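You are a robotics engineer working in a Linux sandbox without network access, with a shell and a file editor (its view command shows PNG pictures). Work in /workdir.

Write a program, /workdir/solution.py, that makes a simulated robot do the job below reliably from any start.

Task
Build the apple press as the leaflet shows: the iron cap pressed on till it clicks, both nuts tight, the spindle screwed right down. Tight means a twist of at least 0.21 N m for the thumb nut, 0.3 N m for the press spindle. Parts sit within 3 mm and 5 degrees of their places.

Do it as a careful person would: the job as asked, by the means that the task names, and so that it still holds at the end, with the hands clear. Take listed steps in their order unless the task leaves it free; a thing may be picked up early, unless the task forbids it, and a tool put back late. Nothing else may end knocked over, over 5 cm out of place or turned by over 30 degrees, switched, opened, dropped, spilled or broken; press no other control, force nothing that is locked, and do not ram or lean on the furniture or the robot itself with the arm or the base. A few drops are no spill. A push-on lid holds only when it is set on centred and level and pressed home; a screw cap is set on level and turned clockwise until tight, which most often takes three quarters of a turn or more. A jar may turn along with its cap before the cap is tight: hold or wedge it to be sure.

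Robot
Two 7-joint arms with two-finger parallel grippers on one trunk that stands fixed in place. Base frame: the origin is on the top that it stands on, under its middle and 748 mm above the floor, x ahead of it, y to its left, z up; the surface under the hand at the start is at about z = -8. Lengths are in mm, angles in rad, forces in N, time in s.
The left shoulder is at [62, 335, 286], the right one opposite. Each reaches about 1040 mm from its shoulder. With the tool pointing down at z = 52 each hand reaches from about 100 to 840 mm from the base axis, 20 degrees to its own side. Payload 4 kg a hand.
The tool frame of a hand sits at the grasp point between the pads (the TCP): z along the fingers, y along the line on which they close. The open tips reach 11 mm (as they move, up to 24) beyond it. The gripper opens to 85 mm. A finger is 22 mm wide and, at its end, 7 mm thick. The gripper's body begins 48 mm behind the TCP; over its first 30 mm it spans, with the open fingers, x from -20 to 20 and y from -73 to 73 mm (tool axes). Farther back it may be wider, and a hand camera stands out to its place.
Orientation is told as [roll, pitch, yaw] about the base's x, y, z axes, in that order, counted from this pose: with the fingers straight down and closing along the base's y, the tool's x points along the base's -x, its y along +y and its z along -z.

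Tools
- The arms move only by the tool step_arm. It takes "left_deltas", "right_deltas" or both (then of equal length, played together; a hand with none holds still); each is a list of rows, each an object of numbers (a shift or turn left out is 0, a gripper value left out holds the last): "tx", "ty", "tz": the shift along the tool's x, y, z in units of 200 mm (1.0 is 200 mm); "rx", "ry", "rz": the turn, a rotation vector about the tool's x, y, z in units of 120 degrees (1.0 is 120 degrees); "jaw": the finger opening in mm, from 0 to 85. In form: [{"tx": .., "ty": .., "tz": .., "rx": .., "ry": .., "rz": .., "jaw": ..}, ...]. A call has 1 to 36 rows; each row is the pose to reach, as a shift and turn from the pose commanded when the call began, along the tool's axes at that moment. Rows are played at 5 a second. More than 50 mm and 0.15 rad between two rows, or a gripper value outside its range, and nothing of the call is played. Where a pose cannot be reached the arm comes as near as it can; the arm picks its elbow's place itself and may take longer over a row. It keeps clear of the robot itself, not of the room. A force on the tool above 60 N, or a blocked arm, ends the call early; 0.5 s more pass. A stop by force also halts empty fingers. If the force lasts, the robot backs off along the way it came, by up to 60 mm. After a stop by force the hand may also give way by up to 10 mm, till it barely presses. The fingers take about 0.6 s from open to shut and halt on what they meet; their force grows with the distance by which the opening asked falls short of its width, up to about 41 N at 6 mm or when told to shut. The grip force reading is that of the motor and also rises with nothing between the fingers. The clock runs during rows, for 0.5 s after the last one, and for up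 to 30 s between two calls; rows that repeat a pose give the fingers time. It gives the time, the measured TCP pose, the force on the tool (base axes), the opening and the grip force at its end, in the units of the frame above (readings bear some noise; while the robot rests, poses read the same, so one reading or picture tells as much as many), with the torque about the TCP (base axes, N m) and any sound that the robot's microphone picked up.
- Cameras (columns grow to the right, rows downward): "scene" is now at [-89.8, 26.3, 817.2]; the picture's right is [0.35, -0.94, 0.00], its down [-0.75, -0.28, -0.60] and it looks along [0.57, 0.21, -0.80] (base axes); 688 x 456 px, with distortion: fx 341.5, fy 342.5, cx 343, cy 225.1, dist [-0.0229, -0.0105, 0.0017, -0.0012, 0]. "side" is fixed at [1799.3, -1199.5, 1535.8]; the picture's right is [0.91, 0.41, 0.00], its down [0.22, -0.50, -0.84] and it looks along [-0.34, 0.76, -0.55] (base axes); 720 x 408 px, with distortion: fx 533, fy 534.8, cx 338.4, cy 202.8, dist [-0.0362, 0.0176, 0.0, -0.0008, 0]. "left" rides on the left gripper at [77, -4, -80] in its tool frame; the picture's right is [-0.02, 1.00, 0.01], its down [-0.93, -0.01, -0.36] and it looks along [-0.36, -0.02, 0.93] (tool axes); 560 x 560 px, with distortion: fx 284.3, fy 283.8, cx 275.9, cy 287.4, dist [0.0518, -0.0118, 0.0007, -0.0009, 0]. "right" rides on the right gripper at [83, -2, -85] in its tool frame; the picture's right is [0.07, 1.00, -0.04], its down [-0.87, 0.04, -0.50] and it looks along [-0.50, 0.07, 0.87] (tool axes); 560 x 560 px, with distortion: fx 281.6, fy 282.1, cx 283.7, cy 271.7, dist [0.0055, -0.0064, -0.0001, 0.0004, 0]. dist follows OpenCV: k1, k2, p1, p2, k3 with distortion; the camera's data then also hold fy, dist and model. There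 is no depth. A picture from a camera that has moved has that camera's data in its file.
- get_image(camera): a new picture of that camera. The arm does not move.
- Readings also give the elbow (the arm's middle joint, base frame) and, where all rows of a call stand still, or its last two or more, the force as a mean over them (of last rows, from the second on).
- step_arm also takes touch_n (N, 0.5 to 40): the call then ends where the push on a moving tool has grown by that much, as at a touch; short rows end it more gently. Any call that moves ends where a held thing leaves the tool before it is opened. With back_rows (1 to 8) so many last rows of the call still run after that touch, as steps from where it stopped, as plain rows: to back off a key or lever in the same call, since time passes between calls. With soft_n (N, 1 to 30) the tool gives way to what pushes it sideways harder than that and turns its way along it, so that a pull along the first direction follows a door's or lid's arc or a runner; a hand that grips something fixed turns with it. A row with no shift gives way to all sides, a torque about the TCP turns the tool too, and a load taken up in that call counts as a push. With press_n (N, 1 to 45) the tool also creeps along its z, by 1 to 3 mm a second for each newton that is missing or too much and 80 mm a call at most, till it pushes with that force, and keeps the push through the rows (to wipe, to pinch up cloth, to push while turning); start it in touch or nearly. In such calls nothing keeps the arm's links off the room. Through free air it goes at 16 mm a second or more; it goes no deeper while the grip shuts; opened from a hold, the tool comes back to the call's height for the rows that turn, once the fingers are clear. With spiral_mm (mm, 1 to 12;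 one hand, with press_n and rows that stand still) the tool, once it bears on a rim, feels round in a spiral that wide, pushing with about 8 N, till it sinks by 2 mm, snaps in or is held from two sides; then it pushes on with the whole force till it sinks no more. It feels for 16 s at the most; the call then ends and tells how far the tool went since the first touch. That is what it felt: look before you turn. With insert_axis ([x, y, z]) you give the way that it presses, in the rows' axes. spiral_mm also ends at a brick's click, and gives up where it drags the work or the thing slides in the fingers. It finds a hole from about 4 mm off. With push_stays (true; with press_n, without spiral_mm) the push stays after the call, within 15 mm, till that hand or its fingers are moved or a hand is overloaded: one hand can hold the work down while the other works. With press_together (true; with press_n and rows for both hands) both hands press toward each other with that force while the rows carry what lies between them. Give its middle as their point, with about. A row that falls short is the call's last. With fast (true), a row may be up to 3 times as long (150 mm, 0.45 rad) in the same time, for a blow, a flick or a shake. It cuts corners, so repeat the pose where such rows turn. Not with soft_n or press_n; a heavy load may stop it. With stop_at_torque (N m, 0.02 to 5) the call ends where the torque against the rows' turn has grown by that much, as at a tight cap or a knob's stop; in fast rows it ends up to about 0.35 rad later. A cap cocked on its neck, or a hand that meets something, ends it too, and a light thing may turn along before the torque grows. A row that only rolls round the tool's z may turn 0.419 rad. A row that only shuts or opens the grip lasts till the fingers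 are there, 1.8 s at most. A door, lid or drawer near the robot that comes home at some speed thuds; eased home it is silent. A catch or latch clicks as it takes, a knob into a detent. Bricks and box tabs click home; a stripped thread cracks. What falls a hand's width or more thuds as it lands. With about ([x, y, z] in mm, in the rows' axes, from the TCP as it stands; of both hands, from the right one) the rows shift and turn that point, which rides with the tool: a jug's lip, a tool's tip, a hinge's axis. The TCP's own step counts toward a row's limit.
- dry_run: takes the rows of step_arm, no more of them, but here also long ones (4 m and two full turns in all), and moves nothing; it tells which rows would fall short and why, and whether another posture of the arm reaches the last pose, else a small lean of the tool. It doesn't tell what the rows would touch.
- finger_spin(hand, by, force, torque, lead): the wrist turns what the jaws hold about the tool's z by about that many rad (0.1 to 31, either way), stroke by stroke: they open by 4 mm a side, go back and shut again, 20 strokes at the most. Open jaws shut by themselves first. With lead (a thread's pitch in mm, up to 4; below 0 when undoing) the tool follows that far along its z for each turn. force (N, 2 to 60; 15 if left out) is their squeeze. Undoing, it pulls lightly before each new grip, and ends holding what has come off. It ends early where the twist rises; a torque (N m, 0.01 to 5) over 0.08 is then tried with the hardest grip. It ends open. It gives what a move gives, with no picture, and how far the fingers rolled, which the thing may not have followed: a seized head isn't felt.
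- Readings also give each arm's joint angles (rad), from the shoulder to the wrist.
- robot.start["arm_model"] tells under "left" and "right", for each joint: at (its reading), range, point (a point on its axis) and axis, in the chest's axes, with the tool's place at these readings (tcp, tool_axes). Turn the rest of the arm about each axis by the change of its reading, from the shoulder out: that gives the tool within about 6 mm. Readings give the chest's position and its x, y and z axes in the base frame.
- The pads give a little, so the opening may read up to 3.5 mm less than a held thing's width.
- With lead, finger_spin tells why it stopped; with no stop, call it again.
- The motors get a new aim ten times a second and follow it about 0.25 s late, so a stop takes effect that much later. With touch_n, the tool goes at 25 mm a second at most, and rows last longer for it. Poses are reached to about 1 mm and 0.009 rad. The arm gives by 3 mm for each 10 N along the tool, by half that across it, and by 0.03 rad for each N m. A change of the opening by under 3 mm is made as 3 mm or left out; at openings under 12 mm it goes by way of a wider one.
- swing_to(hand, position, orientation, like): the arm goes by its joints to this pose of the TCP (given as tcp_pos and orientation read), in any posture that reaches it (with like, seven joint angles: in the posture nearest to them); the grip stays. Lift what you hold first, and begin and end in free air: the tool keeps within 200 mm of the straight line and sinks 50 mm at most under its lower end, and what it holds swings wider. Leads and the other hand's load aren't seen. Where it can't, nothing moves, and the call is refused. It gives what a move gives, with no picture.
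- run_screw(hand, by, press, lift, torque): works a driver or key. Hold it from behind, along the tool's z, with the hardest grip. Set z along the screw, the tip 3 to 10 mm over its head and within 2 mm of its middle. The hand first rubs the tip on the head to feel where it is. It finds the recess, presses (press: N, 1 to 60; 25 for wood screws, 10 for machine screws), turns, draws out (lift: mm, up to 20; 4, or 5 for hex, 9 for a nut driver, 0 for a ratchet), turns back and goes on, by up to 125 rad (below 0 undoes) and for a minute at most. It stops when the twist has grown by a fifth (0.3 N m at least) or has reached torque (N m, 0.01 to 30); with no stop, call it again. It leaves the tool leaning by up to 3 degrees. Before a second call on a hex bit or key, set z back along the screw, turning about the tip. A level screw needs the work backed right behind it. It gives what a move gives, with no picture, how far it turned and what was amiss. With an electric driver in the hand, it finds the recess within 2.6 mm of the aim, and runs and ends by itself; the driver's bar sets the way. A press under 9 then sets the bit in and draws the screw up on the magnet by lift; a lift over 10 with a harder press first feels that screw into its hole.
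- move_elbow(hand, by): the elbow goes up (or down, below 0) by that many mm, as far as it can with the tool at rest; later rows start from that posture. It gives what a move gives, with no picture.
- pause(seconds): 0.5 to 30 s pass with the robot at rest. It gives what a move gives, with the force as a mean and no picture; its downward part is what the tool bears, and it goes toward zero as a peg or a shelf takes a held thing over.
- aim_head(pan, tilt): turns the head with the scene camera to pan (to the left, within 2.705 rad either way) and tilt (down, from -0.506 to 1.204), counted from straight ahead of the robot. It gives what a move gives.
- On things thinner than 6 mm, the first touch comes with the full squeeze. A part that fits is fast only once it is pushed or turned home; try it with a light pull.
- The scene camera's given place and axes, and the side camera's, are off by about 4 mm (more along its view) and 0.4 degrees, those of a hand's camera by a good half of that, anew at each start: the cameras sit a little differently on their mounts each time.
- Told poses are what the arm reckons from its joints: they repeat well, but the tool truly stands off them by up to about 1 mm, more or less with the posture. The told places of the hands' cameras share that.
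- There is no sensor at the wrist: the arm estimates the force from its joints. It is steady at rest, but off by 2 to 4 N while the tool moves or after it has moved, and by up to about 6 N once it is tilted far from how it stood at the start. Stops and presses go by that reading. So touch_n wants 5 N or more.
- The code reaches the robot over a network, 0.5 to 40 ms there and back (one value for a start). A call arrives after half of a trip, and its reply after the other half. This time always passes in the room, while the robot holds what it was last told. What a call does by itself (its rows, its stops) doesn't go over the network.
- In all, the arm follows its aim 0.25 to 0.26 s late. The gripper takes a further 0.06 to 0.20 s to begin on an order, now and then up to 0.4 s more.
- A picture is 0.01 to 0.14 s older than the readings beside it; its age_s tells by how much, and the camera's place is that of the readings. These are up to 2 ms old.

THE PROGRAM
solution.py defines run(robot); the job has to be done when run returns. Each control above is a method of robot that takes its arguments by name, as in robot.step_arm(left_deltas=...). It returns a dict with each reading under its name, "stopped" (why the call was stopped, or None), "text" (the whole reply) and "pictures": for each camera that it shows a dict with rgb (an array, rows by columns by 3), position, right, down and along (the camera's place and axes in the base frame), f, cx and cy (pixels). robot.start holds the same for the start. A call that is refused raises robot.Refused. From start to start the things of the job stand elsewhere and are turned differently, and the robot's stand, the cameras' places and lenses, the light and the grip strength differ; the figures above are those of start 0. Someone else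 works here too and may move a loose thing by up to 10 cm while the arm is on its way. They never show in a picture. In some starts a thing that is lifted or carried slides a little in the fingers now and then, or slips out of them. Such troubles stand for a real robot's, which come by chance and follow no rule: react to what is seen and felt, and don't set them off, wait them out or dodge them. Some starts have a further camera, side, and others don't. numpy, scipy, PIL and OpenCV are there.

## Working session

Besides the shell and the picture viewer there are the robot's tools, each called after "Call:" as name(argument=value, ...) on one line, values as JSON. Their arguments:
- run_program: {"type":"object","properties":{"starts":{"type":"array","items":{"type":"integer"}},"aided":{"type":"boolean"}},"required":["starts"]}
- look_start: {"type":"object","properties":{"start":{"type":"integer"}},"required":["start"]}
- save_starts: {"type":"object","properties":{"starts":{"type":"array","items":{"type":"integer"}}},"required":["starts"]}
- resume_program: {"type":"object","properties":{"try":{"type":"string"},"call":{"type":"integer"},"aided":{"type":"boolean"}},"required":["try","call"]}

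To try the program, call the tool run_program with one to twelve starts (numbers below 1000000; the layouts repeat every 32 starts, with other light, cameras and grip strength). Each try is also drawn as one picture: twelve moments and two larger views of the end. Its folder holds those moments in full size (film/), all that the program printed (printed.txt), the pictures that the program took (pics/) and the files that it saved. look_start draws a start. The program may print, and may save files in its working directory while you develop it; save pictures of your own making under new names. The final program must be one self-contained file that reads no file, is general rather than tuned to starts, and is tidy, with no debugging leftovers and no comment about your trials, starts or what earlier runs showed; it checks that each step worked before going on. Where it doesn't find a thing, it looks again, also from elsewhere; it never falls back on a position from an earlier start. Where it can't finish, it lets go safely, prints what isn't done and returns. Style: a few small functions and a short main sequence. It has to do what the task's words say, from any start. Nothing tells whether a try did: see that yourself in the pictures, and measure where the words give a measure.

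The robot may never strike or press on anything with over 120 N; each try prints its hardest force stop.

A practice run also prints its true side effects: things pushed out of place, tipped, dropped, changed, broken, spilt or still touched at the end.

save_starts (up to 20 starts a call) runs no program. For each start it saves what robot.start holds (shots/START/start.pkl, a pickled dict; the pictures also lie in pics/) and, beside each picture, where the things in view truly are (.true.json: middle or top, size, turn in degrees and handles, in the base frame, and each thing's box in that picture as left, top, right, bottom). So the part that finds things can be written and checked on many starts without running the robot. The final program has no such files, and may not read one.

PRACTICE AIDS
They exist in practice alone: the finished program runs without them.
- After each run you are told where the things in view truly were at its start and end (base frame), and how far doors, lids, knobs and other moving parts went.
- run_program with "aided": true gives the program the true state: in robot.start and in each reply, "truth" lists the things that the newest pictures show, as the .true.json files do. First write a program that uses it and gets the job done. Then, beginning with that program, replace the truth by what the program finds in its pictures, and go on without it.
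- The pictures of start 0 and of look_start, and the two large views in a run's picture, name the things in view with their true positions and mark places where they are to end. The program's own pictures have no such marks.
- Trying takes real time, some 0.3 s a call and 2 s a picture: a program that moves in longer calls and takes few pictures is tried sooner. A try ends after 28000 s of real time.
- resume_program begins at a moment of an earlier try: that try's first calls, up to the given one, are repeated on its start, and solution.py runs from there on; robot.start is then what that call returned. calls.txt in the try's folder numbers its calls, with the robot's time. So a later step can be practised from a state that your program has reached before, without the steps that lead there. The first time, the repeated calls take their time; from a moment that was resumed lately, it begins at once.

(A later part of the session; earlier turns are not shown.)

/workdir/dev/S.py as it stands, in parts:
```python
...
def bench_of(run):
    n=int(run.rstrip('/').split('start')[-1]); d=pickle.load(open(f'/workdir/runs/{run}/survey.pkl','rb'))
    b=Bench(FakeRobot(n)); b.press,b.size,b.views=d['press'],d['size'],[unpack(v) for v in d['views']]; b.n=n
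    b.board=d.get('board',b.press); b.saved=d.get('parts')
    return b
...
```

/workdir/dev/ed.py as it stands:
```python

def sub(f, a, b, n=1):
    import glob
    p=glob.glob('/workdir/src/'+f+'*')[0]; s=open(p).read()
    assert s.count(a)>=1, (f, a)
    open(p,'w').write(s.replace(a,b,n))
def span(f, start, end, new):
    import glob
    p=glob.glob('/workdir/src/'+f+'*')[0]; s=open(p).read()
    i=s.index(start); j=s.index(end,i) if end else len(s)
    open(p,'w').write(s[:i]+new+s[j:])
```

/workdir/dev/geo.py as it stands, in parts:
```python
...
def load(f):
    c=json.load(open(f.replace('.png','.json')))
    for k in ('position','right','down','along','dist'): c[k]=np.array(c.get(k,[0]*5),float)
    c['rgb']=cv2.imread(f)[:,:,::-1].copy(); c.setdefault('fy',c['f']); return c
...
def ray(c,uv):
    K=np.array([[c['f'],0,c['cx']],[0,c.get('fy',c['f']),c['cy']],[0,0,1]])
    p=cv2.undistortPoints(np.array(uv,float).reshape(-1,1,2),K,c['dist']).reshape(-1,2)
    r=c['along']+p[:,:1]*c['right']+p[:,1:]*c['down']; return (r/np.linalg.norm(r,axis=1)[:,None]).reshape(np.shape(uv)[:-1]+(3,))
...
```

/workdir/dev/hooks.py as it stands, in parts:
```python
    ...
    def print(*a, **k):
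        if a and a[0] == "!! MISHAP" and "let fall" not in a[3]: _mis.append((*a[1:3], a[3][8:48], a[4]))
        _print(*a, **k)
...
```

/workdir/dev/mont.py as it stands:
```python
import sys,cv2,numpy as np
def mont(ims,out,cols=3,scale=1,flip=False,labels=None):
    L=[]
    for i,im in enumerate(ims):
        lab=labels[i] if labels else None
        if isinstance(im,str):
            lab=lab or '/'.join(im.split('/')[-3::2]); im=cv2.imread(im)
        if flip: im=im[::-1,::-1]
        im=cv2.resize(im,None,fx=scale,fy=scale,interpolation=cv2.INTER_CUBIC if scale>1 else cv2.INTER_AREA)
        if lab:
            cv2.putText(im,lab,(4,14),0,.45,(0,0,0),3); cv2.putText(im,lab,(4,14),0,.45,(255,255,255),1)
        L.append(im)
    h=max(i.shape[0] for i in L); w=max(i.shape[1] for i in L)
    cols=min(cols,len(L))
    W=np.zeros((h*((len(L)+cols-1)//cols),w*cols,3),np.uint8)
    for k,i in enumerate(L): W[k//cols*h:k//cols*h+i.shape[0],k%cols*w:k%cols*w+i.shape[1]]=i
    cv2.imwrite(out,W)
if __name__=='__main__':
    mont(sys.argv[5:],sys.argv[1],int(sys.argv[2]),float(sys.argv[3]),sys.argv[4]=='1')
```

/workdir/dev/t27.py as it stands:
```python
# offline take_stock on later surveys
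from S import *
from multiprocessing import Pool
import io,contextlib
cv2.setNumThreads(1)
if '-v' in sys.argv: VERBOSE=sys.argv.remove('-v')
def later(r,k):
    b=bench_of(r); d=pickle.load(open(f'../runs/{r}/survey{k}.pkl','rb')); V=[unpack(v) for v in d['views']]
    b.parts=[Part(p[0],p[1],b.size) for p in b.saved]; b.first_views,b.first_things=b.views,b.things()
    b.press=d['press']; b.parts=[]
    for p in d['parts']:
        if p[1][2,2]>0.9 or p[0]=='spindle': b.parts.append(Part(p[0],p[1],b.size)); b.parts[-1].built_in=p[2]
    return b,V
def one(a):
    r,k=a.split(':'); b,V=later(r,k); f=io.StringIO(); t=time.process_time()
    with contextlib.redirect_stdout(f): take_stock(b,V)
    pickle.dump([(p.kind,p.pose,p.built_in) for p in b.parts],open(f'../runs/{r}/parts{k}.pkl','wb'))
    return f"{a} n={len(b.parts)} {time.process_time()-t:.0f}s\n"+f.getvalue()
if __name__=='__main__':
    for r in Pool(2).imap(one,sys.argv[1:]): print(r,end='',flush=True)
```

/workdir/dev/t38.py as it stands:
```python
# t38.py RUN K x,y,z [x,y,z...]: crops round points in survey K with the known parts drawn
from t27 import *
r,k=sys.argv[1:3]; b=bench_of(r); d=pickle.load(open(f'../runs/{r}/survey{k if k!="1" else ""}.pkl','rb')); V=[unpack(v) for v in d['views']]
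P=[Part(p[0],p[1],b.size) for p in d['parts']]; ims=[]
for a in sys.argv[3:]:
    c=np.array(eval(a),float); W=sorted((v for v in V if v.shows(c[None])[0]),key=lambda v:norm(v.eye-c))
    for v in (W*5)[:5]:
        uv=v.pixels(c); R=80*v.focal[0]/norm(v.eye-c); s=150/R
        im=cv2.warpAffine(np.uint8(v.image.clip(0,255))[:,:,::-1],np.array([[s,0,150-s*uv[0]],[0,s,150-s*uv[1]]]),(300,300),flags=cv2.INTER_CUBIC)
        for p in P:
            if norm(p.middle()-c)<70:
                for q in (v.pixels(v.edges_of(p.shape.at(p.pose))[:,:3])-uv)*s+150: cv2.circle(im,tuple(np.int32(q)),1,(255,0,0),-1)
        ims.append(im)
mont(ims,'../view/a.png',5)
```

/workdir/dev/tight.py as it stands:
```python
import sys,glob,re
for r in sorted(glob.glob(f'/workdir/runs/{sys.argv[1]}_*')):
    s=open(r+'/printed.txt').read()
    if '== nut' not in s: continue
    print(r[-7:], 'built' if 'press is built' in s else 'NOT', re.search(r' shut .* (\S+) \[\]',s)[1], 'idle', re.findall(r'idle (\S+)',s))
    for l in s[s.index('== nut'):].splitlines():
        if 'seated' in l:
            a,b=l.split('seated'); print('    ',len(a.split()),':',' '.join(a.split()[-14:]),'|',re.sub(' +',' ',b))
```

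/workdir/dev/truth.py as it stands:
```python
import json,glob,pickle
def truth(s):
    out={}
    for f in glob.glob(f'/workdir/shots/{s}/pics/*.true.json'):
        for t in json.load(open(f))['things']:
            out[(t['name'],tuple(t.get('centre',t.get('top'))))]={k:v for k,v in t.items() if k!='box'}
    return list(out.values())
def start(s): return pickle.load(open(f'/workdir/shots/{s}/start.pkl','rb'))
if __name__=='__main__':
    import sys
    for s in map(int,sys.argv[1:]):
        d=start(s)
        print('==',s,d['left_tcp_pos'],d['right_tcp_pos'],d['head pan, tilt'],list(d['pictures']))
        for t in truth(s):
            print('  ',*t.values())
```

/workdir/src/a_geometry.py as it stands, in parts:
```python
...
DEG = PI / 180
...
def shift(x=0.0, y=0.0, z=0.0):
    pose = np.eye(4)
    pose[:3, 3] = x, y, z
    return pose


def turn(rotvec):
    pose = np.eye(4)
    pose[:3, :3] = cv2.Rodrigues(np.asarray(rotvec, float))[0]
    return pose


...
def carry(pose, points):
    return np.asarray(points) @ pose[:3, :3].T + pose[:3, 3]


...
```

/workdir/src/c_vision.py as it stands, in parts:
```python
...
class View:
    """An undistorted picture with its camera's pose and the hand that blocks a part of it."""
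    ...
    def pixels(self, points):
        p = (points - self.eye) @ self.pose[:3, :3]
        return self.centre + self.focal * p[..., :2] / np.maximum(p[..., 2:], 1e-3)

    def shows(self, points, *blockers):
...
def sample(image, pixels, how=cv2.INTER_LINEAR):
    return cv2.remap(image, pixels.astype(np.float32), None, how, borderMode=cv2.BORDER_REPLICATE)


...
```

```bash
cd /workdir; for r in runs/030_*; do echo $r $(grep -h "press is built\|Not done" $r/printed.txt); done; cd dev; for n in 72 73 74 75 76 77 78 79 80 81 82 83; do python3 tight.py 030_start$n 2>&1 | cut -c1-200; done | head -50
```

```text
runs/030_start72 The press is built.
runs/030_start73 The press is built.
runs/030_start74 The press is built.
runs/030_start75 The press is built.
runs/030_start76 The press is built.
runs/030_start77 The press is built.
runs/030_start78 The press is built.
runs/030_start79 The press is built.
runs/030_start80 The press is built.
runs/030_start81 The press is built.
runs/030_start82 The press is built.
runs/030_start83 The press is built.
```

```bash
cd /workdir; grep -B26 "MISHAP 3 1" runs/030_start72/printed.txt | cut -c1-220; echo; grep -B24 "MISHAP 11 1" runs/030_start80/printed.txt | cut -c1-220
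```

```text
 253.6 shut 8.7 [ 0.    0.3  -0.22 -0.03 -0.1  -0.04] f [ 0.5 -1.8  0.1] t [ 0.2  -0.14  0.12] o 9.0 36.8 []
       hold [ 0.44 -0.73 -0.58  0.18  0.02 -0.1 ] 0.62
       host [ 0.26 -0.22 -0.21  0.    0.   -0.07] (0.77, 767)
       down [-0.07  0.32 18.8   0.22  0.02  0.13] [ 0.  -2.1  0.7]
 286.7 spiral  f [-3.2 -0.7  7.6] t [-0.1  -0.07 -0.08] o 9.0 36.4 ['the left tool went since the first touch: [0.1, 0.5, -1.2]']
       down [-0.05  0.52 -0.    0.11 -0.49  1.16]
       seated [-0.13 -0.03  0.84 -0.14 -0.2   0.85] 0.7
== stave left 0 0 0.0 True
       pregrasp [-0.13 -0.24 -0.    0.01 -0.02 -0.22] (0.6, 77)
 300.4 at [ 0.45  0.43 -0.13 -0.03 -0.13 -0.2 ] f [-0.3 -2.2  0.3] t [0.33 0.03 0.06] o 25.7 0.0 []
 301.5 shut 8.7 [ 0.45  0.43 -0.13 -0.03 -0.13 -0.2 ] f [-0.2 -2.2  0.4] t [0.33 0.03 0.06] o 9.0 36.3 []
       hold [-0.01 -0.35 -0.34 -0.07  0.66 -0.03] 0.49
       host [-0.26  0.2   0.05  0.    0.    0.  ] (0.79, 777)
       down [-0.67  0.25 20.7   0.07  0.14 -0.21] [-0.1 -1.5  0.2]
 317.4 spiral  f [-0.2 -1.4 -0.1] t [ 0.06 -0.07 -0.01] o 9.0 37.0 ['the left tool went since the first touch: [0.2, -0.5, -17.6]', 'stopped in row 4 (left hand): it sank and bears again, or is held from two sides; the c
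       down [-0.91  0.31  3.2  -0.22  0.25  0.19]
       hold [ 0.69  0.29  2.74  0.12  1.5  -0.06] 0.61
       host [-0.15  0.14 -0.11  0.    0.    0.  ] (0.79, 787)
       down [-0.31 -0.04 19.2  -0.06 -0.14  0.25] [-1.5 -0.1  0.5]
 339.9 spiral  f [-1.2 -0.2  6.5] t [0.5  0.07 0.02] o 9.0 37.2 ['the left tool went since the first touch: [0.6, 0.3, -0.8]']
       down [-1.84  0.13 18.31 -0.16  0.43 -1.53]
       hold [ 2.34 -0.13 -3.89  0.15  1.39 -0.18] 0.52
       host [-0.01  0.18 -0.08  0.    0.    0.02] (0.79, 796)
       down [-0.82 -0.66 22.58 -0.5   0.85 -0.18] [0.2 0.7 0.2]
 358.1 spiral  f [-0.9 -0.8  0.1] t [ 0.16 -0.11  0.07] o 9.0 36.7 ['the left tool went since the first touch: [5.8, 6.8, -19.7]', 'stopped in row 4 (left hand): it sank and bears again, or is held from two sides; the co
       down [-2.49  1.1   2.76  0.4  -2.88  0.35]
!! MISHAP 3 1 Failed('the stave does not go into its place') 359.6 []

 491.2 shut 8.5 [ 0.28  0.29  0.24  0.2  -0.27 -0.04] f [-0.2 -0.4  0.4] t [ 0.02  0.01 -0.1 ] o 8.3 27.8 []
       hold [ 0.13  0.14 -1.03  0.51 -0.36 -0.08] 0.77
       host [ 0.01 -0.41 -0.27  0.    0.   -0.01] (0.64, 750)
       down [0.67 0.33 1.45 0.22 0.13 0.28] [-2.2 -1.4  7.1]
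       seated [0.32 0.33 0.81 0.24 0.38 0.44] 0.75
== stave right 0 0 0.0 True
       pregrasp [-0.32  0.02  0.01  0.04 -0.01 -0.53] (0.69, 92)
 514.1 at [ 0.25 -0.98  0.06  0.18  0.36 -0.01] f [ 0.5  0.2 -0.2] t [-0.1   0.03 -0.16] o 25.3 0.1 []
 515.5 shut 8.5 [ 0.15 -1.08 -0.14  0.18  0.36 -0.01] f [0.4 0.5 0. ] t [-0.16  0.03 -0.19] o 8.3 27.9 []
       hold [ 0.67 -0.2   0.72  0.13  0.91 -0.12] 0.75
       host [-0.5  -0.34 -0.43  0.    0.    0.08] (0.61, 717)
       down [-0.71 -0.65 20.96  0.16  0.1  -0.18] [-0.6 -0.7  0.1]
 546.5 spiral  f [-1.2 -2.6  7.8] t [ 0.09 -0.23 -0.16] o 8.3 28.1 ['the right tool went since the first touch: [0.3, 2.7, -2.9]']
       down [-2.86 -0.01 18.16  0.27 -0.18  1.25]
       hold [-0.71  0.33 -0.88 -0.1  -1.18 -0.04] 0.75
       host [-0.03  0.08 -0.38  0.    0.   -0.02] (0.64, 961)
       down [-0.49  0.78 19.39 -0.03  0.24 -0.33] [ 0.1 -0.2 -0.3]
 568.9 spiral  f [-1.1  2.5  5.6] t [ 0.54 -0.09 -0.19] o 8.3 28.5 ['the right tool went since the first touch: [-0.2, -0.2, -2.4]']
       down [-2.56  1.25 16.81  0.37  1.05  0.18]
       hold [ 0.19 -0.03 -2.2  -0.28 -2.04  0.04] 0.75
       host [-0.11 -0.11 -0.95  0.    0.   -0.03] (0.62, 831)
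       down [ 0.2  -0.12 19.67 -0.04 -0.3   0.17] [-0.9 -0.2 -0.6]
 591.3 spiral  f [-1.3 -0.4  7.6] t [ 0.05 -0.01 -0.21] o 8.3 27.7 ['the right tool went since the first touch: [-0.5, 1.2, -2.8]']
       down [-1.97  0.38 17.17  0.37 -0.01  1.75]
!! MISHAP 11 1 Failed('the stave does not go into its place') 592.4 []
```

```bash
cd /workdir/dev; cat tight.py; python3 tight.py 030 | cut -c1-200 | head -50
```

```text
import sys,glob,re
for r in sorted(glob.glob(f'/workdir/runs/{sys.argv[1]}_*')):
    s=open(r+'/printed.txt').read()
    if '== nut' not in s: continue
    print(r[-7:], 'built' if 'press is built' in s else 'NOT', re.search(r' shut .* (\S+) \[\]',s)[1], 'idle', re.findall(r'idle (\S+)',s))
    for l in s[s.index('== nut'):].splitlines():
        if 'seated' in l:
            a,b=l.split('seated'); print('    ',len(a.split()),':',' '.join(a.split()[-14:]),'|',re.sub(' +',' ',b))
start72 built 33.1 idle ['-0.03', '0.03', '0.03']
     68 : 18 15 18 25 30 14 28 25 27 47 32 26 38 45^ |  [ 0.2 0.21 0.4 -0.07 0.15 -19.36] 0.59
     30 : -4 4 -4 -0 5 20 23^ 32^ 39^ 24^ 35^ 25^ 54^ 55^ |  [ 0.11 -0.27 0.42 0.38 0.31 123.11] 0.66
     20 : 18 32 11 38 34 32^ 26^ 30^ 48^ 21^ 43^ 41^ 48^ 34^ |  [ -0.59 -0.12 0.69 0.74 0.63 139.82] 0.56
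start73 built 25.0 idle ['-0.08', '-0.1', '-0.12']
     45 : 36 36 15 20 16 18 18 22 24 24 24 29^ 34^ 44^ |  [ 0.18 -0.01 0.07 0.12 0. 93.13] 0.61
     43 : -5 18 19 29 12 15 3 16 29 33 45 38 40 42^ |  [ 0.79 0.2 -0.02 0.07 0.1 -44.71] 0.58
     39 : 25 33 22 29 40 36 34 40 28 36 33 43 33 44^ |  [-0.2 0.31 0.73 0.35 -0.3 55.8 ] 0.58
start74 built 31.0 idle ['-0.02', '-0.03', '-0.0']
     46 : 5 -2 -2 -6 3 13 16 24 42 39^ 37^ 31^ 37^ 28^ |  [-0.13 0.38 -0.65 -0.03 0.11 78.92] 0.66
     47 : 2 18 1 8 10 -3 2 12 6 35 25 33 55 49 |  [ -0.18 -0.06 0.1 -0.01 0.07 -20.13] 0.63
     31 : 29 32^ 27^ 31^ 33^ 41^ 18^ 32^ 20^ 29^ 32^ 25^ 37^ 42^ |  [ -0.18 0.58 1.27 -0.24 0.82 -87.82] 0.63
start75 built 25.1 idle ['0.06', '-0.1', '-0.11']
     34 : 3 11 -4 -4 -1 21 28 26 37 36^ 47^ 33^ 32^ 33^ |  [ 0.14 0.24 -0.02 0.54 -0.05 163.4 ] 0.7
     24 : -2 11 4 7 -4 6 13 14 40 47 40 31 23 38 |  [ 0.06 -0.23 0.23 0.64 0.59 155.82] 0.68
     34 : 25 18 24 33 32 36 21 21 21 28 37 30 47 47^ |  [-0.69 0.6 1.21 0.96 -0.5 91.9 ] 0.65
start76 built 30.8 idle ['0.02', '0.0', '0.04']
     64 : 8^ 3^ 8^ 5^ 10^ 15^ 7^ -2^ 3 11 25 33 45 42^ |  [ 0.49 -0.05 0.03 0.08 0.09 105.12] 0.6
     51 : -4 2 1 4 10^ 21^ 26^ 29^ 35^ 36^ 41^ 42^ 23^ 36^ |  [-0.28 -0.3 -0.09 0.14 0.17 -3.16] 0.54
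     11 : 12 18 26 34 35 42 36 41 45 60 53 |  [ -0.51 -0.11 1.33 -0.79 -0.13 -176.65] 0.58
start77 built 27.9 idle ['0.02', '0.01', '-0.01']
     34 : 10^ 14^ 11^ 15^ 13^ 15^ 6^ -6^ 2^ 9^ 15 24 38^ 42^ |  [ 0.34 -0.05 0.06 0.14 0.45 -30.43] 0.65
     27 : 28 31 22 16 26^ 36^ 38^ 29^ 19^ 19^ 25^ 17^ 25^ 28^ |  [ -0.16 -0.4 -0.22 0.47 0.1 101.63] 0.63
     21 : -2 7 19 13 24 16^ 6^ 37^ 37^ 52^ 49^ 43^ 47^ 57^ |  [ -0.48 0.4 1.12 0.39 0.61 -85.46] 0.64
start78 built 37.9 idle ['-0.02', '-0.03', '0.01']
     38 : 7 28 26 17 13 23 14 27 19 21 33 41^ 34^ 59^ |  [ 0.06 -0.19 -0.2 -0. 0.06 -149.1 ] 0.61
     27 : 15 6 -3 2 5 15 23 17 30 33 38 39 44^ 28^ |  [ 0.35 -0.39 -0.33 -0.2 0.16 -130.18] 0.61
     27 : 9 29 35 43 21 31 20 39 46^ 30^ 35^ 38^ 44^ 51^ |  [ 0.19 0.67 0.98 -0.03 0.88 -113.65] 0.63
start79 built 32.0 idle ['-0.07', '-0.11', '-0.14']
     26 : 7 12 2 -4 6 18 11 10 36 31^ 40^ 40^ 39^ 43^ |  [ 0.1 -0.02 0.12 0.12 0.1 36.45] 0.52
     26 : 1 -10 1 2 5 -0 5 16 21 29 16^ 42^ 43^ 54^ |  [-0.04 0.3 0.6 0.16 0.36 40.54] 0.63
     23 : 10 32 48 28 37 35 28 24 22 38 39 45 34^ 37^ |  [ 0.1 0.45 0.84 0.91 0.25 -150.34] 0.54
start80 built 23.7 idle ['-0.06', '-0.05', '-0.06']
     6 : 30 28 45 45 37^ 34^ |  [ -0.02 -0. 0.27 0.09 0.06 -40.92] 0.63
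     11 : -4 -3 -7 -1 20 28 40 34 36 46^ 43^ |  [ 0.29 0.05 -0.29 -0.04 0.18 31.25] 0.61
     14 : 7 4 18 17 18 20 14 26 32 52 38^ 55^ 55^ 51^ |  [ -0.1 -0.13 0.27 0.94 -0.07 136.02] 0.56
start81 built 18.2 idle ['-0.04', '-0.03', '-0.01']
     70 : 20 26 26^ 30^ 24^ 16^ 28^ 22^ 32^ 24^ 22^ 18^ 18^ 18^ |  [ -0.35 0.08 0.02 -0.21 -0.24 105.33] 0.67
     62 : 11 4 10 4 17 10 29 26 34 35 36 37 32 37^ |  [ -0.65 0.29 0.48 -0.15 0.08 -123.18] 0.67
     19 : 4 9 10^ 29^ 29^ 37^ 27^ 29^ 32^ 38^ 43^ 49^ 51^ 58^ |  [-0.62 0.31 1.35 0.26 -0.29 97.26] 0.67
start82 built 19.0 idle ['0.06', '-0.32', '-0.23']
     5 : 41^ 40^ 41^ 39^ 40^ |  [ 0.07 0.14 -0.44 0.15 0.13 -43.02] 0.63
     184 : 2 0 12 21 22 12 11 23 32 32 43 41 33 42 |  [ -0.26 -0.1 -0.46 -0.26 -0.3 -141.7 ] 0.52
     34 : 26 31 31 32 22 27 12 20 25 36 39^ 47^ 48^ 48^ |  [ 0.32 -0.04 0.54 0.61 0.03 -136.58] 0.56
start83 built 23.7 idle ['-0.06', '-0.04', '-0.05']
     64 : 20^ 23^ 7^ 15^ 19^ 18^ 22^ 21^ 14^ 3^ 14 25 29 35^ |  [ 0.01 -0.1 -0.56 -0.42 -0.06 -171.89] 0.68
     44 : 1 -3 -1 7 18 13 7 11 19 27 35 45^ 42^ 41^ |  [-0.06 -0.33 0.03 0.05 -0.11 68.15] 0.64
     24 : 16 22 22^ 19^ 20^ 30^ 35^ 36^ 30^ 41^ 42^ 49^ 46^ 47^ |  [ 0.37 0.16 0.87 0.37 -0.13 -65.37] 0.6
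```

```bash
cd /workdir; grep -B20 "MISHAP 12 1" runs/030_start78/printed.txt | cut -c1-200; echo; grep -B22 "MISHAP 18 1" runs/030_start80/printed.txt | cut -c1-200; echo;  grep -B7 -A12 "MISHAP 18 1" runs/030_start83/printed.txt | cut -c1-200; echo; grep "found\|MISHAP\|survey" runs/030_start75/printed.txt | cut -c1-200
```

```text
       seated [-0.08 -0.82  0.36 -0.32 -0.04 -0.59] 0.67
== hoop left 0 0 0.0 True
       pregrasp [-0.16 -0.18  0.08 -0.04  0.15  0.  ] (0.85, 201)
 538.5 at [-0.06 -0.4   0.32  0.03  0.27  0.14] f [-0.1  2.2  1.3] t [-0.47 -0.08  0.03] o 32.1 0.0 []
 539.6 shut 14.9 [-0.26 -0.1   0.12  0.33 -0.21  0.14] f [0.8 0.3 0. ] t [-0.15  0.07  0.04] o 12.9 41.1 []
       hold [-4.   -0.31 -3.3  -0.28 -0.13  0.1 ] 0.54
       host [ 0.14  0.05 -0.18  0.    0.   -0.28] (0.68, 858)
       down [-0.02  0.48  8.36  0.06 -0.18  0.04] [ 1.6  1.1 -0.8]
 568.1 spiral  f [-0.3  0.7  5.4] t [-0.27 -0.22 -0.03] o 12.9 42.1 ['the left tool went since the first touch: [-0.6, 0.1, -0.3]']
       down [ 0.4  -0.23  7.96  0.06 -0.18  0.32]
       hold [ 0.3  -0.07 -2.04 -0.21 -0.81 -0.03] 0.68
       host [ 0.25 -0.14 -0.28  0.    0.   -0.27] (0.66, 656)
       down [ 0.48  0.86 10.77  0.15  0.21 -0.18] [0.5 1.7 1.3]
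 591.0 spiral  f [-0.3  1.9  4.6] t [-0.35 -0.3   0.06] o 12.9 40.8 ['the left tool went since the first touch: [-0.3, 0.4, -0.3]']
       down [ 0.11  0.56 10.4   0.01 -0.04 -0.24]
       hold [-0.09  0.35  0.47 -0.2  -0.04 -0.02] 0.7
       host [ 0.21 -0.09 -0.19  0.    0.   -0.27] (0.65, 799)
       down [0.3  0.79 9.62 0.32 0.09 0.08] [-0.5  1.5 -1.5]
 613.7 spiral  f [-2.   1.8  7.6] t [-0.48 -0.41  0.14] o 12.9 41.5 ['the left tool went since the first touch: [0.6, 0.0, -0.2]']
       down [-0.35  1.9   9.56  0.21 -0.06 -1.01]
!! MISHAP 12 1 Failed('the hoop does not go into its place') 614.9 []

1409.8 hold 2 [ 0.28 -0.39 -0.61 -0.28  0.24  0.17] f [1.6 0.3 2. ] t [-0.24  0.31 -0.08] o 27.2 27.5 []
-4 -3 -7 -1 20 28 40 34 36 46^ 43^        seated [ 0.29  0.05 -0.29 -0.04  0.18 31.25] 0.61
       studied [583. 388.  66.] [-0.  0.  1.] 0.66
== spindle left 0 0 0.0 True
       pregrasp [-0.7  -0.98  0.02 -0.58  0.74 -0.15] (0.57, 118)
1449.6 at [ 0.09 -0.02  0.1  -0.01  0.07  0.15] f [0.3 1.2 1.4] t [-0.32  0.31 -0.01] o 37.6 0.1 []
1450.7 shut 20.5 [ 0.39  0.08  0.1   0.18 -0.26 -0.14] f [ 1.2 -1.4 -0.5] t [-0.04  0.31 -0.03] o 20.3 27.8 []
       hold [-0.3  -0.    0.51  0.88 -0.64 -0.73] 0.57
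       host [ 0.03  0.17 -0.41  0.    0.   -0.12] (0.53, 775)
       down [ 0.04 -0.38 12.37 -0.27  0.13 -0.24] [1.4 2.2 1.9]
1485.1 spiral  f [1.1 1.1 8.6] t [-0.27  0.49  0.07] o 20.3 27.5 ['the left tool went since the first touch: [1.0, 3.9, -2.1]']
       down [-3.28 -2.31 10.37  0.07  0.36 -0.13]
       hold [-0.48 -0.05 -2.48  0.91  2.24 -2.22] 0.44
       host [-0.03  0.21 -0.36  0.    0.   -0.12] (0.53, 761)
       down [-0.15  0.47 12.61 -0.09 -0.05 -0.25] [-0.5  0.4  0.1]
1507.5 spiral  f [-0.3  1.   7.6] t [-0.22  0.15 -0.2 ] o 20.3 27.5 ['the left tool went since the first touch: [0.8, 0.7, -2.2]']
       down [-1.15  0.86 10.51  0.26  0.16 -0.03]
       hold [ 0.06  0.03 -2.82 -0.51  2.79 -0.61] 0.37
       host [ 0.19  0.05 -0.32  0.    0.   -0.12] (0.53, 795)
       down [-0.05  0.03 13.31 -0.07 -0.18 -0.37] [ 0.7 -1.1  1.2]
1530.0 spiral  f [-0.6  0.9  7.8] t [-0.03  0.4   0.02] o 20.3 27.8 ['the left tool went since the first touch: [0.5, 2.3, -2.0]']
       down [-2.   -1.66 11.31 -0.18 -0.12 -0.24]
!! MISHAP 18 1 Failed('the spindle does not go into its place') 1531.1 []

7 4 5 7 10 3 9 15 13 13 6 14 11 10 19 10 6 -2 14 13 15 12 14 11 9 3 22 12 10 15 1 -3 -1 7 18 13 7 11 19 27 35 45^ 42^ 41^        seated [-0.06 -0.33  0.03  0.05 -0.11 68.15] 0.64
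       studied [322. 305.  13.] [-0.06  0.99  0.09] 0.29
== spindle right 12 86 4.0 True
       pregrasp [-0.19  0.49 -0.21  0.4   0.47 -2.66] (0.5, 134)
1201.2 at [ 0.44 -0.02 -0.39  0.16  0.17 -0.02] f [ 1.2 -0.2  1.1] t [0.04 0.15 0.11] o 28.2 0.1 []
1202.3 shut 11.4 [ 0.34  0.08 -0.19  0.09  0.26 -0.  ] f [ 1.1 -0.1  1.5] t [0.02 0.16 0.11] o 12.8 27.6 []
       hold [ 1.26  0.06  0.44  0.15  0.19 -0.29] 0.22
!! MISHAP 18 1 Failed('the spindle does not show in the fingers') 1218.6 []
       hold [-0.44 -0.03 -0.41  0.23  0.11  0.06] 0.09
       in seat? [ 0.32  0.63 22.5   0.05 -0.13 -0.98] 0.09
       gone spindle 0.13 [323.63 302.54  12.55]
       found spindle 0.53 0.8 [316. 314.  13.] [0.13 0.99 0.09] next 0
   [survey3]
       studied [316. 314.  13.] [0.13 0.99 0.09] 0.32
== spindle right 8 85 3.0 True
       pregrasp [ 0.74 -0.84 -0.55 -0.85 -0.74  0.01] (0.47, 149)
1374.6 at [ 0.65 -0.04  0.05  0.16 -0.1   0.  ] f [ 1.1 -1.1  0.4] t [0.07 0.13 0.06] o 28.8 0.0 []
1376.0 shut 11.4 [ 0.45  0.06  0.05  0.1  -0.    0.02] f [ 0.7 -1.   0.6] t [0.06 0.16 0.04] o 12.5 27.7 []
       hold [-0.28  0.23  0.5  -0.56 -0.25 -0.32] 0.5
       host [-0.27  0.19  0.21  0.    0.   -0.05] (0.64, 155)

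       found hoop 0.72 0.8 [312. 127.  23.] [0. 0. 1.] next 0.18
       found beam 0.74 0.8 [755. -63.  21.] [-0.  0.  1.] next 0
       found ring 0.82 0.8 [420. 233.  16.] [0. 0. 1.] next 0.12
       found stave 0.5 0.8 [ 562. -146.   67.] [-0. -0.  1.] next 0.27
       found cap 0.6 0.77 [325. 381.  18.] [-0. -0.  1.] next 0.13
       found nut 0.68 0.8 [661.  57.  17.] [-0. -0.  1.] next 0.64
       found nut 0.64 0.8 [598.  87.  17.] [-0.  0.  1.] next 0.16
       found spindle 0.53 0.77 [309. 310.  22.] [-0.06  0.99  0.09] next 0.32
       found sieve 0.61 0.8 [498. 177.  32.] [ 0. -0.  1.] next 0.18
   [survey1]
!! MISHAP 13 1 Failed('no loose plunger is to be seen') 481.1 []
       found plunger 0.54 0.32 [145. 253.  33.] [ 0.01 -0.17  0.98] next 0.05
   [survey2]
!! MISHAP 17 1 Failed('the nut is no longer where it was') 935.4 []
       found nut 0.63 0.67 [613.  84.  17.] [0. 0. 1.] next 0
   [survey3]
```

```bash
cd /workdir; for n in 81 83 77 73; do echo "=== $n"; awk '/== nut/{f=1} f' runs/030_start$n/printed.txt | grep -B9 -m2 "seated" | grep -v "host\|^--" | sed 's/  */ /g' | cut -c1-420; done
```

```text
=== 81
 738.2 stroke 2.85 f [-1.3 1.8 5. ] t [-0.2 0.12 -0.02] o 29.6 22.2 []
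 stands [ 0.09 0.33 3.31 -0.11 -0.05 -110.55] [-0.34 -0.04 0.48 -0.02 -0.11 0. ] 0.68
 751.5 hold 3 [ 0.56 -0.42 -0.44 -0.02 0.21 -0.45] f [1.9 0.8 0. ] t [-0.32 0.48 0.08] o 29.6 21.7 []
 759.9 stroke 2.85 f [-1.5 0.4 3.5] t [-0.13 0.51 0.07] o 29.6 22.3 []
 stands [ 0.07 0.15 2.36 -0.04 0.01 -50.21] [-0.08 0.15 0.55 -0.04 -0.01 0. ] 0.7
 771.1 hold 0 [-0.04 0.18 0.21 -0.03 0.12 -0.15] f [2.3 1.2 0.8] t [-0.23 0.49 0.02] o 29.6 21.8 []
 778.8 stroke 2.44 f [ 0.8 -0.9 4.2] t [-0.04 0.27 -0.06] o 29.6 21.6 []
-4 -4 2 -0 stands [-0.04 0.33 1.41 -0.09 -0. 10.01] [ 0.02 0.33 0.35 -0.09 0.01 0. ] 0.67
 793.5 hold 0 [ 0.06 0.28 -0.24 -0.37 -0.01 -0.26] f [2.4 1.4 0.2] t [-0.22 0.3 0.12] o 29.6 22.2 []
20 8 2 18 6 8 12 18 18 15 16 14 14 2 5 6 12 8 11 5 18 12 6 22 -6 5 12 12 5 14 4 6 12 2 1 14 10 12 11 22 31 34^ 28^ 26^ 24^ 18^ 10^ 12^ -4^ 5^ 11^ 11 -4 2 20 28 20 26 26^ 30^ 24^ 16^ 28^ 22^ 32^ 24^ 22^ 18^ 18^ 18^ seated [ -0.35 0.08 0.02 -0.21 -0.24 105.33] 0.67
 973.4 stroke 2.85 f [-1.4 1.7 5.3] t [-0.16 0.3 -0.07] o 28.8 22.0 []
 stands [ 0.13 0.44 3.56 -0.13 0.05 -14.42] [ 0.02 0.46 0.22 -0.13 0.04 0. ] 0.72
 985.7 hold 2 [ 0.29 -0.07 0.22 0. -0. 0.04] f [ 2.1 0.6 -0.3] t [-0.15 0.35 -0.03] o 28.8 21.7 []
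 994.0 stroke 2.85 f [0.8 0.1 2.4] t [-0.08 0.33 0.08] o 28.8 21.9 []
 stands [ 0.07 0.41 2.31 -0.1 0.08 45.4 ] [ 0.34 0.24 -0.45 -0.06 0.11 -0. ] 0.72
1007.0 hold 3 [ 0.19 -0.47 -0.62 0.05 0.25 0.22] f [ 3.1 1.3 -0.7] t [-0.22 0.26 -0.02] o 28.8 21.5 []
1014.5 stroke 2.19 f [1.3 3. 4.2] t [-0.29 0.06 0.02] o 28.8 21.9 []
15 16 12 2 -4 -4 10 stands [ 0.16 0.59 1.21 -0.08 0.2 102.99] [ 0.54 -0.29 -0.1 0.1 0.16 -0. ] 0.7
1031.2 hold 0 [-0.01 0.43 0.68 0.07 -0.25 -0.2 ] f [2.1 1. 0.3] t [0.01 0.24 0.24] o 28.8 21.7 []
10 16 9 13 11 8 2 11 11 5 10 12 8 -4 16 1 16 20 22 16 17 16 12 5 4 17 13 12 5 16 21 16 8 15 13 15 7 19 11 14 13 6 5 5 14 4 -9 8 11 4 10 4 17 10 29 26 34 35 36 37 32 37^ seated [ -0.65 0.29 0.48 -0.15 0.08 -123.18] 0.67
=== 83
 833.6 stroke 2.86 f [ 0.8 -0.8 5. ] t [ 0.13 0.24 -0.02] o 28.8 28.1 []
 stands [ 0.02 0.08 3.18 -0.06 0.05 23.98] [ 0.05 0.06 0.45 -0.05 0.06 0. ] 0.69
 845.6 hold 1 [-0.08 0.06 0.86 0.19 0.12 -0.07] f [ 1.7 -0.3 0.1] t [-0.05 0.18 0. ] o 28.8 27.8 []
 854.9 stroke 2.86 f [ 0. -1.2 3.2] t [-0.07 0.09 0.06] o 28.8 27.8 []
 stands [ 0.04 0.25 2.49 -0.07 0.12 54.41] [ 0.23 0.11 0.62 -0.01 0.13 0. ] 0.7
 868.5 hold 3 [-0.38 0.06 -0.25 0.11 0.01 0.22] f [-1.2 -2.3 0.4] t [ 0.02 -0.14 0. ] o 28.8 28.2 []
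 876.8 stroke 2.86 f [ 0.2 -3.7 4. ] t [ 0.17 0.05 -0.08] o 28.8 28.2 []
 stands [ 0.01 0.25 1.39 0.01 0.16 114.23] [ 0.22 -0.11 -0.01 0.12 0.07 0. ] 0.69
 889.5 hold 3 [-0.08 0.06 -0.25 0.23 -0.1 0.01] f [-0.9 -1.6 -1.5] t [ 0.3 -0.15 -0.02] o 28.8 27.9 []
8 6 1 -8 -7 7 4 2 -2 4 2 3 4 5 10 4 5 5 5 -0 2 -6 2 9 1 -4 -0 -3 2 -11 5 -0 -4 12 3 10 2 -1 -2 -4 6 12 20 29 32^ 38^ 37^ 29^ 21^ 25^ 20^ 23^ 7^ 15^ 19^ 18^ 22^ 21^ 14^ 3^ 14 25 29 35^ seated [ 0.01 -0.1 -0.56 -0.42 -0.06 -171.89] 0.68
1068.2 stroke 2.86 f [ 0.7 -0.3 6.1] t [ 0.01 0.18 -0.02] o 28.8 27.9 []
 stands [ -0.05 0.42 3.01 -0.08 -0.15 -146.69] [-0.19 -0.38 -0.78 0.09 -0.09 0. ] 0.71
1082.2 hold 3 [-0.76 -0.35 -0.14 0.35 0.31 -0.01] f [ 0. -0.1 0.1] t [ 0.31 0. -0.09] o 28.8 27.5 []
1091.5 stroke 2.85 f [-1. 0.9 4.2] t [ 0.03 0.05 -0.09] o 28.8 27.6 []
 stands [ -0.03 0.7 2.06 -0.15 -0.18 -116.66] [-0.61 -0.34 0.65 0.06 -0.18 0. ] 0.71
1103.6 hold 1 [-0.06 -0.05 0.01 0.16 -0.23 -0.06] f [ 0. 1.6 -0.8] t [-0.12 -0.14 -0.02] o 28.8 27.7 []
1109.0 stroke 0.96 f [ 0.2 -1.6 3.3] t [0.07 0.08 0.08] o 28.8 27.6 []
4 4 15 3 -2 -1 0 2 3 8 -3 0 0 0 8 7 4 13 4 stands [ -0.07 0.48 1.36 -0.14 -0.06 -56.84] [-0.44 0.2 0.6 -0.09 -0.12 0. ] 0.65
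1133.7 hold 0 [ 0.14 -0.05 0.11 -0.07 -0.25 -0.14] f [ 0.3 -1.5 1.1] t [ 0.16 -0.03 0. ] o 28.8 27.7 []
7 4 5 7 10 3 9 15 13 13 6 14 11 10 19 10 6 -2 14 13 15 12 14 11 9 3 22 12 10 15 1 -3 -1 7 18 13 7 11 19 27 35 45^ 42^ 41^ seated [-0.06 -0.33 0.03 0.05 -0.11 68.15] 0.64
=== 77
 844.9 stroke 2.86 f [-1.9 -1.4 3.3] t [-0.05 -0.33 0.06] o 27.6 31.6 []
 stands [ 0.17 -0.16 2.46 0.01 0.09 -19.67] [ 0.21 -0.09 0.15 -0.01 0.09 -0. ] 0.7
 855.6 hold 0 [-0.3 -0.28 -0.1 0.31 0.13 0.17] f [-3.1 -1.6 1.2] t [ 0.03 -0.31 0.05] o 27.6 32.0 []
 864.0 stroke 2.42 f [-0.3 -3.9 3.8] t [ 0.13 -0.11 0. ] o 27.6 31.6 []
3 3 -2 6 stands [ 0.01 0.05 1.56 -0.02 0.04 12.59] [ 0.02 0.04 0.41 -0.01 0.04 0. ] 0.67
 878.8 hold 2 [ 0.1 -0.28 -0.51 -0.05 0.1 0.13] f [-2. -1. 0.1] t [ 0.03 -0.2 -0.05] o 27.6 31.3 []
 880.6 stroke -1.59 f [ 0.8 -1.3 2.5] t [ 0.09 -0.12 0.05] o 27.6 31.7 []
4 2 -2 1 7 -6 17 3 -8 7 3 12 14 -10 10 8 10 13 13 -2 9 11 -4 -5 15 -3 5 -7 -5 -1 1 7 7 16 5 7 -6 3 -3 10 -3 -2 4 -12 10 stands [ 0.03 -0.01 0.19 0.02 0. 67.66] [ 0. -0.03 -0.28 0.02 -0.01 -0. ] 0.62
 924.5 hold 0 [-0.2 -0.18 -0.43 -0.16 0.43 0.1 ] f [-2. -1.5 -0.1] t [ 0.05 -0.21 0.07] o 27.6 31.8 []
-5 10 5 6 4 1 2 3 14 33 28 31 34 37^ 24^ 40^ 29^ 29^ 25^ 25^ 10^ 14^ 11^ 15^ 13^ 15^ 6^ -6^ 2^ 9^ 15 24 38^ 42^ seated [ 0.34 -0.05 0.06 0.14 0.45 -30.43] 0.65
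1112.3 hold 3 [-0.11 0.06 0.04 -0.11 -0.12 -0.18] f [-1.5 -1.1 0.7] t [ 0.11 -0.28 -0.09] o 27.6 32.1 []
1120.7 stroke 2.85 f [-2.7 -1.6 3.1] t [ 0.21 -0.33 0.04] o 27.6 31.5 []
 stands [ 0.03 -0.26 2.14 0.05 0.01 81.62] [-0.25 -0.06 0.58 0.04 -0.03 -0. ] 0.69
1131.6 hold 0 [ 0.09 -0.34 -0.04 -0.11 -0.01 -0.29] f [-0.4 -0.6 -0.2] t [ 0.1 -0.27 0.15] o 27.6 31.7 []
1137.6 stroke 1.33 f [-1.5 -1.2 5. ] t [-0.09 -0.52 -0.08] o 27.6 31.6 []
12 3 6 8 2 -1 0 1 -1 -1 6 7 7 12 4 stands [ -0.03 -0.22 1.02 0.02 -0.04 143.04] [-0.11 0.19 0.08 -0.03 -0.02 0. ] 0.69
1160.1 hold 1 [-0.11 -0.34 0.59 0.22 0.14 -0.27] f [-1.2 0.4 -0.6] t [-0.09 -0.08 0.03] o 27.6 32.0 []
6 0 4 7 4 -1 7 -1 3 6 5 -1 5 -4 -4 4 -2 0 7 -2 -1 -1 6 2 -5 0 -6 4 13 3 4 1 6 2 -1 -4 1 4 5 -6 -4 7 21 10 1 -1 1 3 5 0 3 8 -7 stands [ -0.15 -0.07 -0.14 0.02 -0.02 -160.6 ] [ 0.16 0.02 -0.26 0.02 0.01 0. ] 0.66
1211.0 hold 0 [-0.41 -0.34 0.44 -0.06 0.3 -0.07] f [-0.9 -1.8 -0.4] t [ 0.24 -0.14 0.04] o 27.6 31.8 []
-6 2 3 -2 1 8 8 13 -3 10 1 16 24 28 31 22 16 26^ 36^ 38^ 29^ 19^ 19^ 25^ 17^ 25^ 28^ seated [ -0.16 -0.4 -0.22 0.47 0.1 101.63] 0.63
=== 73
1064.4 stroke 2.85 f [-1.8 1.4 5. ] t [-0.24 -0.11 -0.09] o 29.1 28.4 []
 stands [ 0.11 0.11 2.72 0.18 0.08 168.33] [-0.09 -0.13 -0.11 0.07 -0.12 0. ] 0.65
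1075.3 hold 0 [ 0.03 0.24 -0.2 -0.17 -0.24 -0.26] f [-0.8 0.5 0.5] t [-0.13 -0.22 -0.12] o 29.1 28.6 []
1084.8 stroke 2.84 f [-1.8 1.9 3.3] t [-0.23 -0.12 0.02] o 29.1 28.1 []
 stands [ 0.14 -0.16 1.61 -0.09 0.13 -130.9 ] [ 0.03 0.2 -0.21 -0.12 -0.02 -0. ] 0.67
1098.6 hold 3 [ 0.03 0.34 0.61 -0.16 0. -0.25] f [-2.5 -0.5 0.7] t [-0.1 -0.04 -0.13] o 29.1 28.6 []
1100.7 stroke -1.32 f [-1.1 -0.5 3.1] t [ 0. -0.09 -0.13] o 29.1 28.6 []
11 3 14 -14 8 8 6 6 23 2 5 -2 -2 2 15 14 10 3 -0 8 12 20 6 6 12 18 16 -3 -2 -8 2 -6 -4 4 18 3 -2 11 10 18 18 1 18 stands [ 0.21 0.04 0.84 -0.1 0.15 -74.23] [ 0.02 0.21 0.63 -0.16 0.05 0. ] 0.63
1145.1 hold 2 [-0.17 0.14 0.08 -0.17 0.37 -0.21] f [-0.6 0.1 0.1] t [ 0.04 -0.25 -0.17] o 29.1 28.7 []
18 2 8 29 6 -6 6 12 2 -2 8 -2 4 12 6 -6 1 -3 6 -8 8 1 4 8 22 -2 8 11 18 30 24 36 36 15 20 16 18 18 22 24 24 24 29^ 34^ 44^ seated [ 0.18 -0.01 0.07 0.12 0. 93.13] 0.61
1559.4 stroke 2.85 f [1.2 2.1 4.3] t [-0.08 -0.23 -0.05] o 29.1 28.8 []
 stands [ 0.05 0.14 3.09 -0.05 0.05 27.62] [ 0.11 0.11 0.24 -0.03 0.06 0. ] 0.61
1571.7 hold 1 [-0.26 -0.01 0.47 0.01 0.13 0.18] f [-1.9 0.3 -0.9] t [ 0.06 -0.4 -0.18] o 29.1 28.0 []
1580.0 stroke 2.85 f [-3. 0.9 5. ] t [ 0.01 -0.11 0. ] o 29.1 28.1 []
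 stands [ 0.02 0.32 1.86 -0.1 0.06 87.22] [ 0.32 -0. 0.06 -0.03 0.1 -0. ] 0.61
1591.9 hold 1 [-0.26 0.29 1.01 -0.27 -0.11 -0.04] f [-1.9 0.6 -0.6] t [ 0.03 -0.33 -0.15] o 29.1 28.3 []
1595.9 stroke -0.08 f [-1.5 2.1 5.1] t [-0.26 -0.11 -0.03] o 29.1 29.0 []
2 -3 -2 13 1 11 -1 9 9 6 5 -0 1 4 1 -5 2 3 -1 3 10 7 8 -13 11 5 2 7 7 stands [ 0.02 0.18 1.03 -0.04 0.07 149.1 ] [ 0.07 -0.16 0.37 0.04 0.04 0. ] 0.56
1629.2 hold 1 [-0.16 0.19 0.43 -0. 0. 0.2 ] f [-3.6 -0.4 -0.1] t [-0.01 -0.31 -0.07] o 29.1 28.6 []
16 4 9 11 17 18 2 17 5 -16 5 1 7 2 23 14 11 -6 4 8 6 11 12 5 7 14 11 15 -5 -5 18 19 29 12 15 3 16 29 33 45 38 40 42^ seated [ 0.79 0.2 -0.02 0.07 0.1 -44.71] 0.58
```

```bash
cd /workdir/dev; python3 -c "
from ed import *
sub('f2_','surplus[1] > 2 and','surplus[1] > 10 * thread.tight and')
"; python3 t38.py 030_start75 1 142,257,33; cat > t52.py <<'EOF'
from S import *
b=bench_of(sys.argv[1]); c=np.array(eval(sys.argv[2]),float)
print(carry(inv(b.board),c))
for v in b.views: print(carry(inv(b.board),v.eye).round(), v.pixels(c).round(), v.shows(c[None]))
EOF
python3 t52.py 030_start75 142,257,33
```

```text
[-75.9  416.4   21.69]
[ 85.   2. 368.] [-61. 452.] [False]
[ -4.  83. 368.] [  -6. -219.] [False]
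[-87.  86. 291.] [687. 176.] [False]
[-87. -86. 310.] [960. -93.] [False]
[ 19. -58. 368.] [581. 450.] [False]
[145. -86. 289.] [-211.  540.] [False]
[143.  87. 253.] [-19. 463.] [False]
[-89.  89. 286.] [ 569. -276.] [False]
[-88. -84. 307.] [ 216. -360.] [False]
[ 16. -54. 365.] [ 352. -281.] [False]
[149. -86. 286.] [-232.  352.] [False]
[147.  88. 249.] [ 10. 465.] [False]
[ -81. -252.  317.] [1259.  280.] [False]
[  59. -409.  288.] [338. 904.] [False]
[ 137. -234.  289.] [149. 963.] [False]
[139. 230. 288.] [157. 521.] [ True]
[ 60. 408. 287.] [171. 384.] [False]
[-79. 248. 317.] [390. 354.] [False]
```

View /workdir/view/a.png

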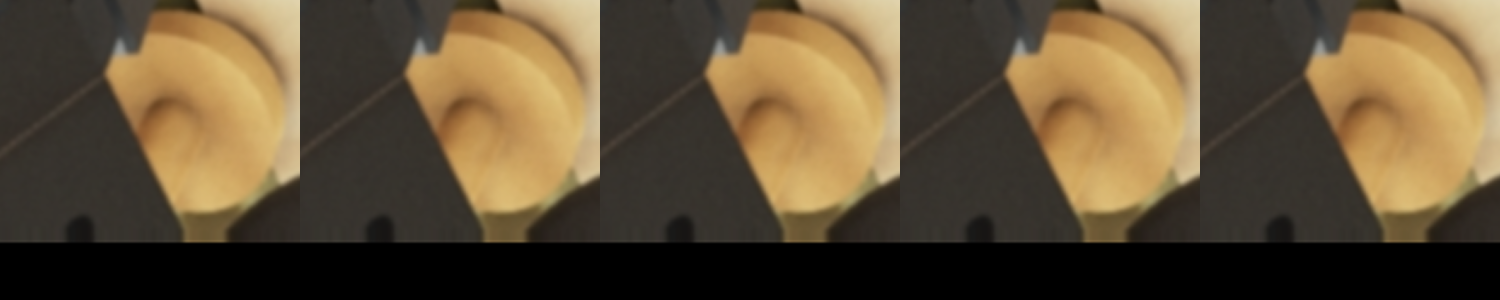

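```bash
cd /workdir; ls; ls view | head -80 | tr '\n' ' '; ls shots | tr '\n' ' '; ls shots/5 shots/5/pics; ls dev | tr '\n' ' '; ls runs | sed 's/_start.*//' | uniq -c | tr '\n' ' '
```

```text
__pycache__
build.sh
dev
pics
runs
shots
solution.py
src
src_025
src_old1
src_old2
src_old3
start0
view
a.png b.png c.png scenes0.png scenes16.png scenes24.png scenes8.png t15.txt t20.txt 0 1 10 11 12 13 14 15 16 17 18 19 2 20 21 22 23 24 25 26 27 28 29 3 30 31 4 40 44 45 5 6 66 7 8 9 shots/5:
pics
start.pkl

shots/5/pics:
000_left.json
000_left.png
000_left.true.json
000_right.json
000_right.png
000_right.true.json
000_scene.json
000_scene.png
000_scene.true.json
000_side.json
000_side.png
000_side.true.json
S.py at.py crop.py drops.py ed.py geo.py hooks.py lg.sh lib0.py meas1.py meas2.py meas3.py meas4.py meas5.py mkstate.py mont.py press.pkl restore.py smoke.py solution_025.py state.py stats.py t1.py t10.py t11.py t12.py t13.py t14.py t15.py t16.py t17.py t18.py t19.py t2.py t20.py t21.py t22.py t23.py t24.py t25.py t26.py t27.py t28.py t29.py t3.py t30.py t31.py t32.py t33.py t34.py t35.py t36.py t37.py t38.py t39.py t4.py t40.py t41.py t42.py t43.py t44.py t45.py t46.py t47.py t48.py t49.py t5.py t50.py t51.py t52.py t6.py t7.py t8.py t9.py tight.py tints.pkl truth.py v0.pkl x1.py x2.py x3.py x4.py x5.py x6.py x7.py x8.py x9.py       1 003       1 004       1 005       1 006       1 007       1 008       1 009       3 010      10 011       1 012       1 013       1 014       1 015       1 016       1 017       1 018       6 019       6 020       7 021       1 023       1 024      12 025      11 026      11 027      12 028      12 029      12 030 
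```

```bash
cd /workdir; ls pics | head; ls runs/003*/pics | head -40 | tr '\n' ' '
```

```text
000_left.json 000_left.png 000_right.json 000_right.png 000_scene.json 000_scene.png 000_side.json 000_side.png 
```

```bash
cd /workdir/dev; cat > t53.py <<'EOF'
# rectified leaflet from the pictures of runs
from S import *
ims=[]
for r in sys.argv[1:]:
    d=pickle.load(open(f'../runs/{r}/survey.pkl','rb')); B=d['press']
    plane=B@shift(-190)@turn(Y*-20*DEG)
    ys,zs=np.meshgrid(np.arange(-900,140,1.4),np.arange(300,-10,-1.4))
    G=carry(plane,np.dstack([0*ys,ys,zs]))
    best=np.zeros(ys.shape); out=np.zeros((*ys.shape,3))
    for f in sorted(glob.glob(f'../runs/{r}/pics/*_*.png')):
        if 'side' in f: continue
        j=json.load(open(f[:-3]+'json')); j['rgb']=np.array(Image.open(f).convert('RGB')); v=View(j)
        uv=v.pixels(G); ray=v.eye-G; dist=norm(ray,axis=2)
        q=(ray@plane[:3,0]).clip(0)/dist**2.5*((uv>5)&(uv<v.size-5)).all(2)*((uv[...,1]<250)|('scene' in f))
        m=q>best*1.2; out[m]=sample(v.image,uv,cv2.INTER_CUBIC)[m]; best[m]=q[m]
    ims.append(np.uint8(out.clip(0,255))[:,:,::-1])
cv2.imwrite('../view/a.png',np.vstack([np.hstack(ims[k:k+2]) for k in range(0,len(ims),2)]))
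EOF
python3 t53.py 030_start72 030_start73 030_start74 030_start75 030_start77 030_start78
```

```text
(no output)
```

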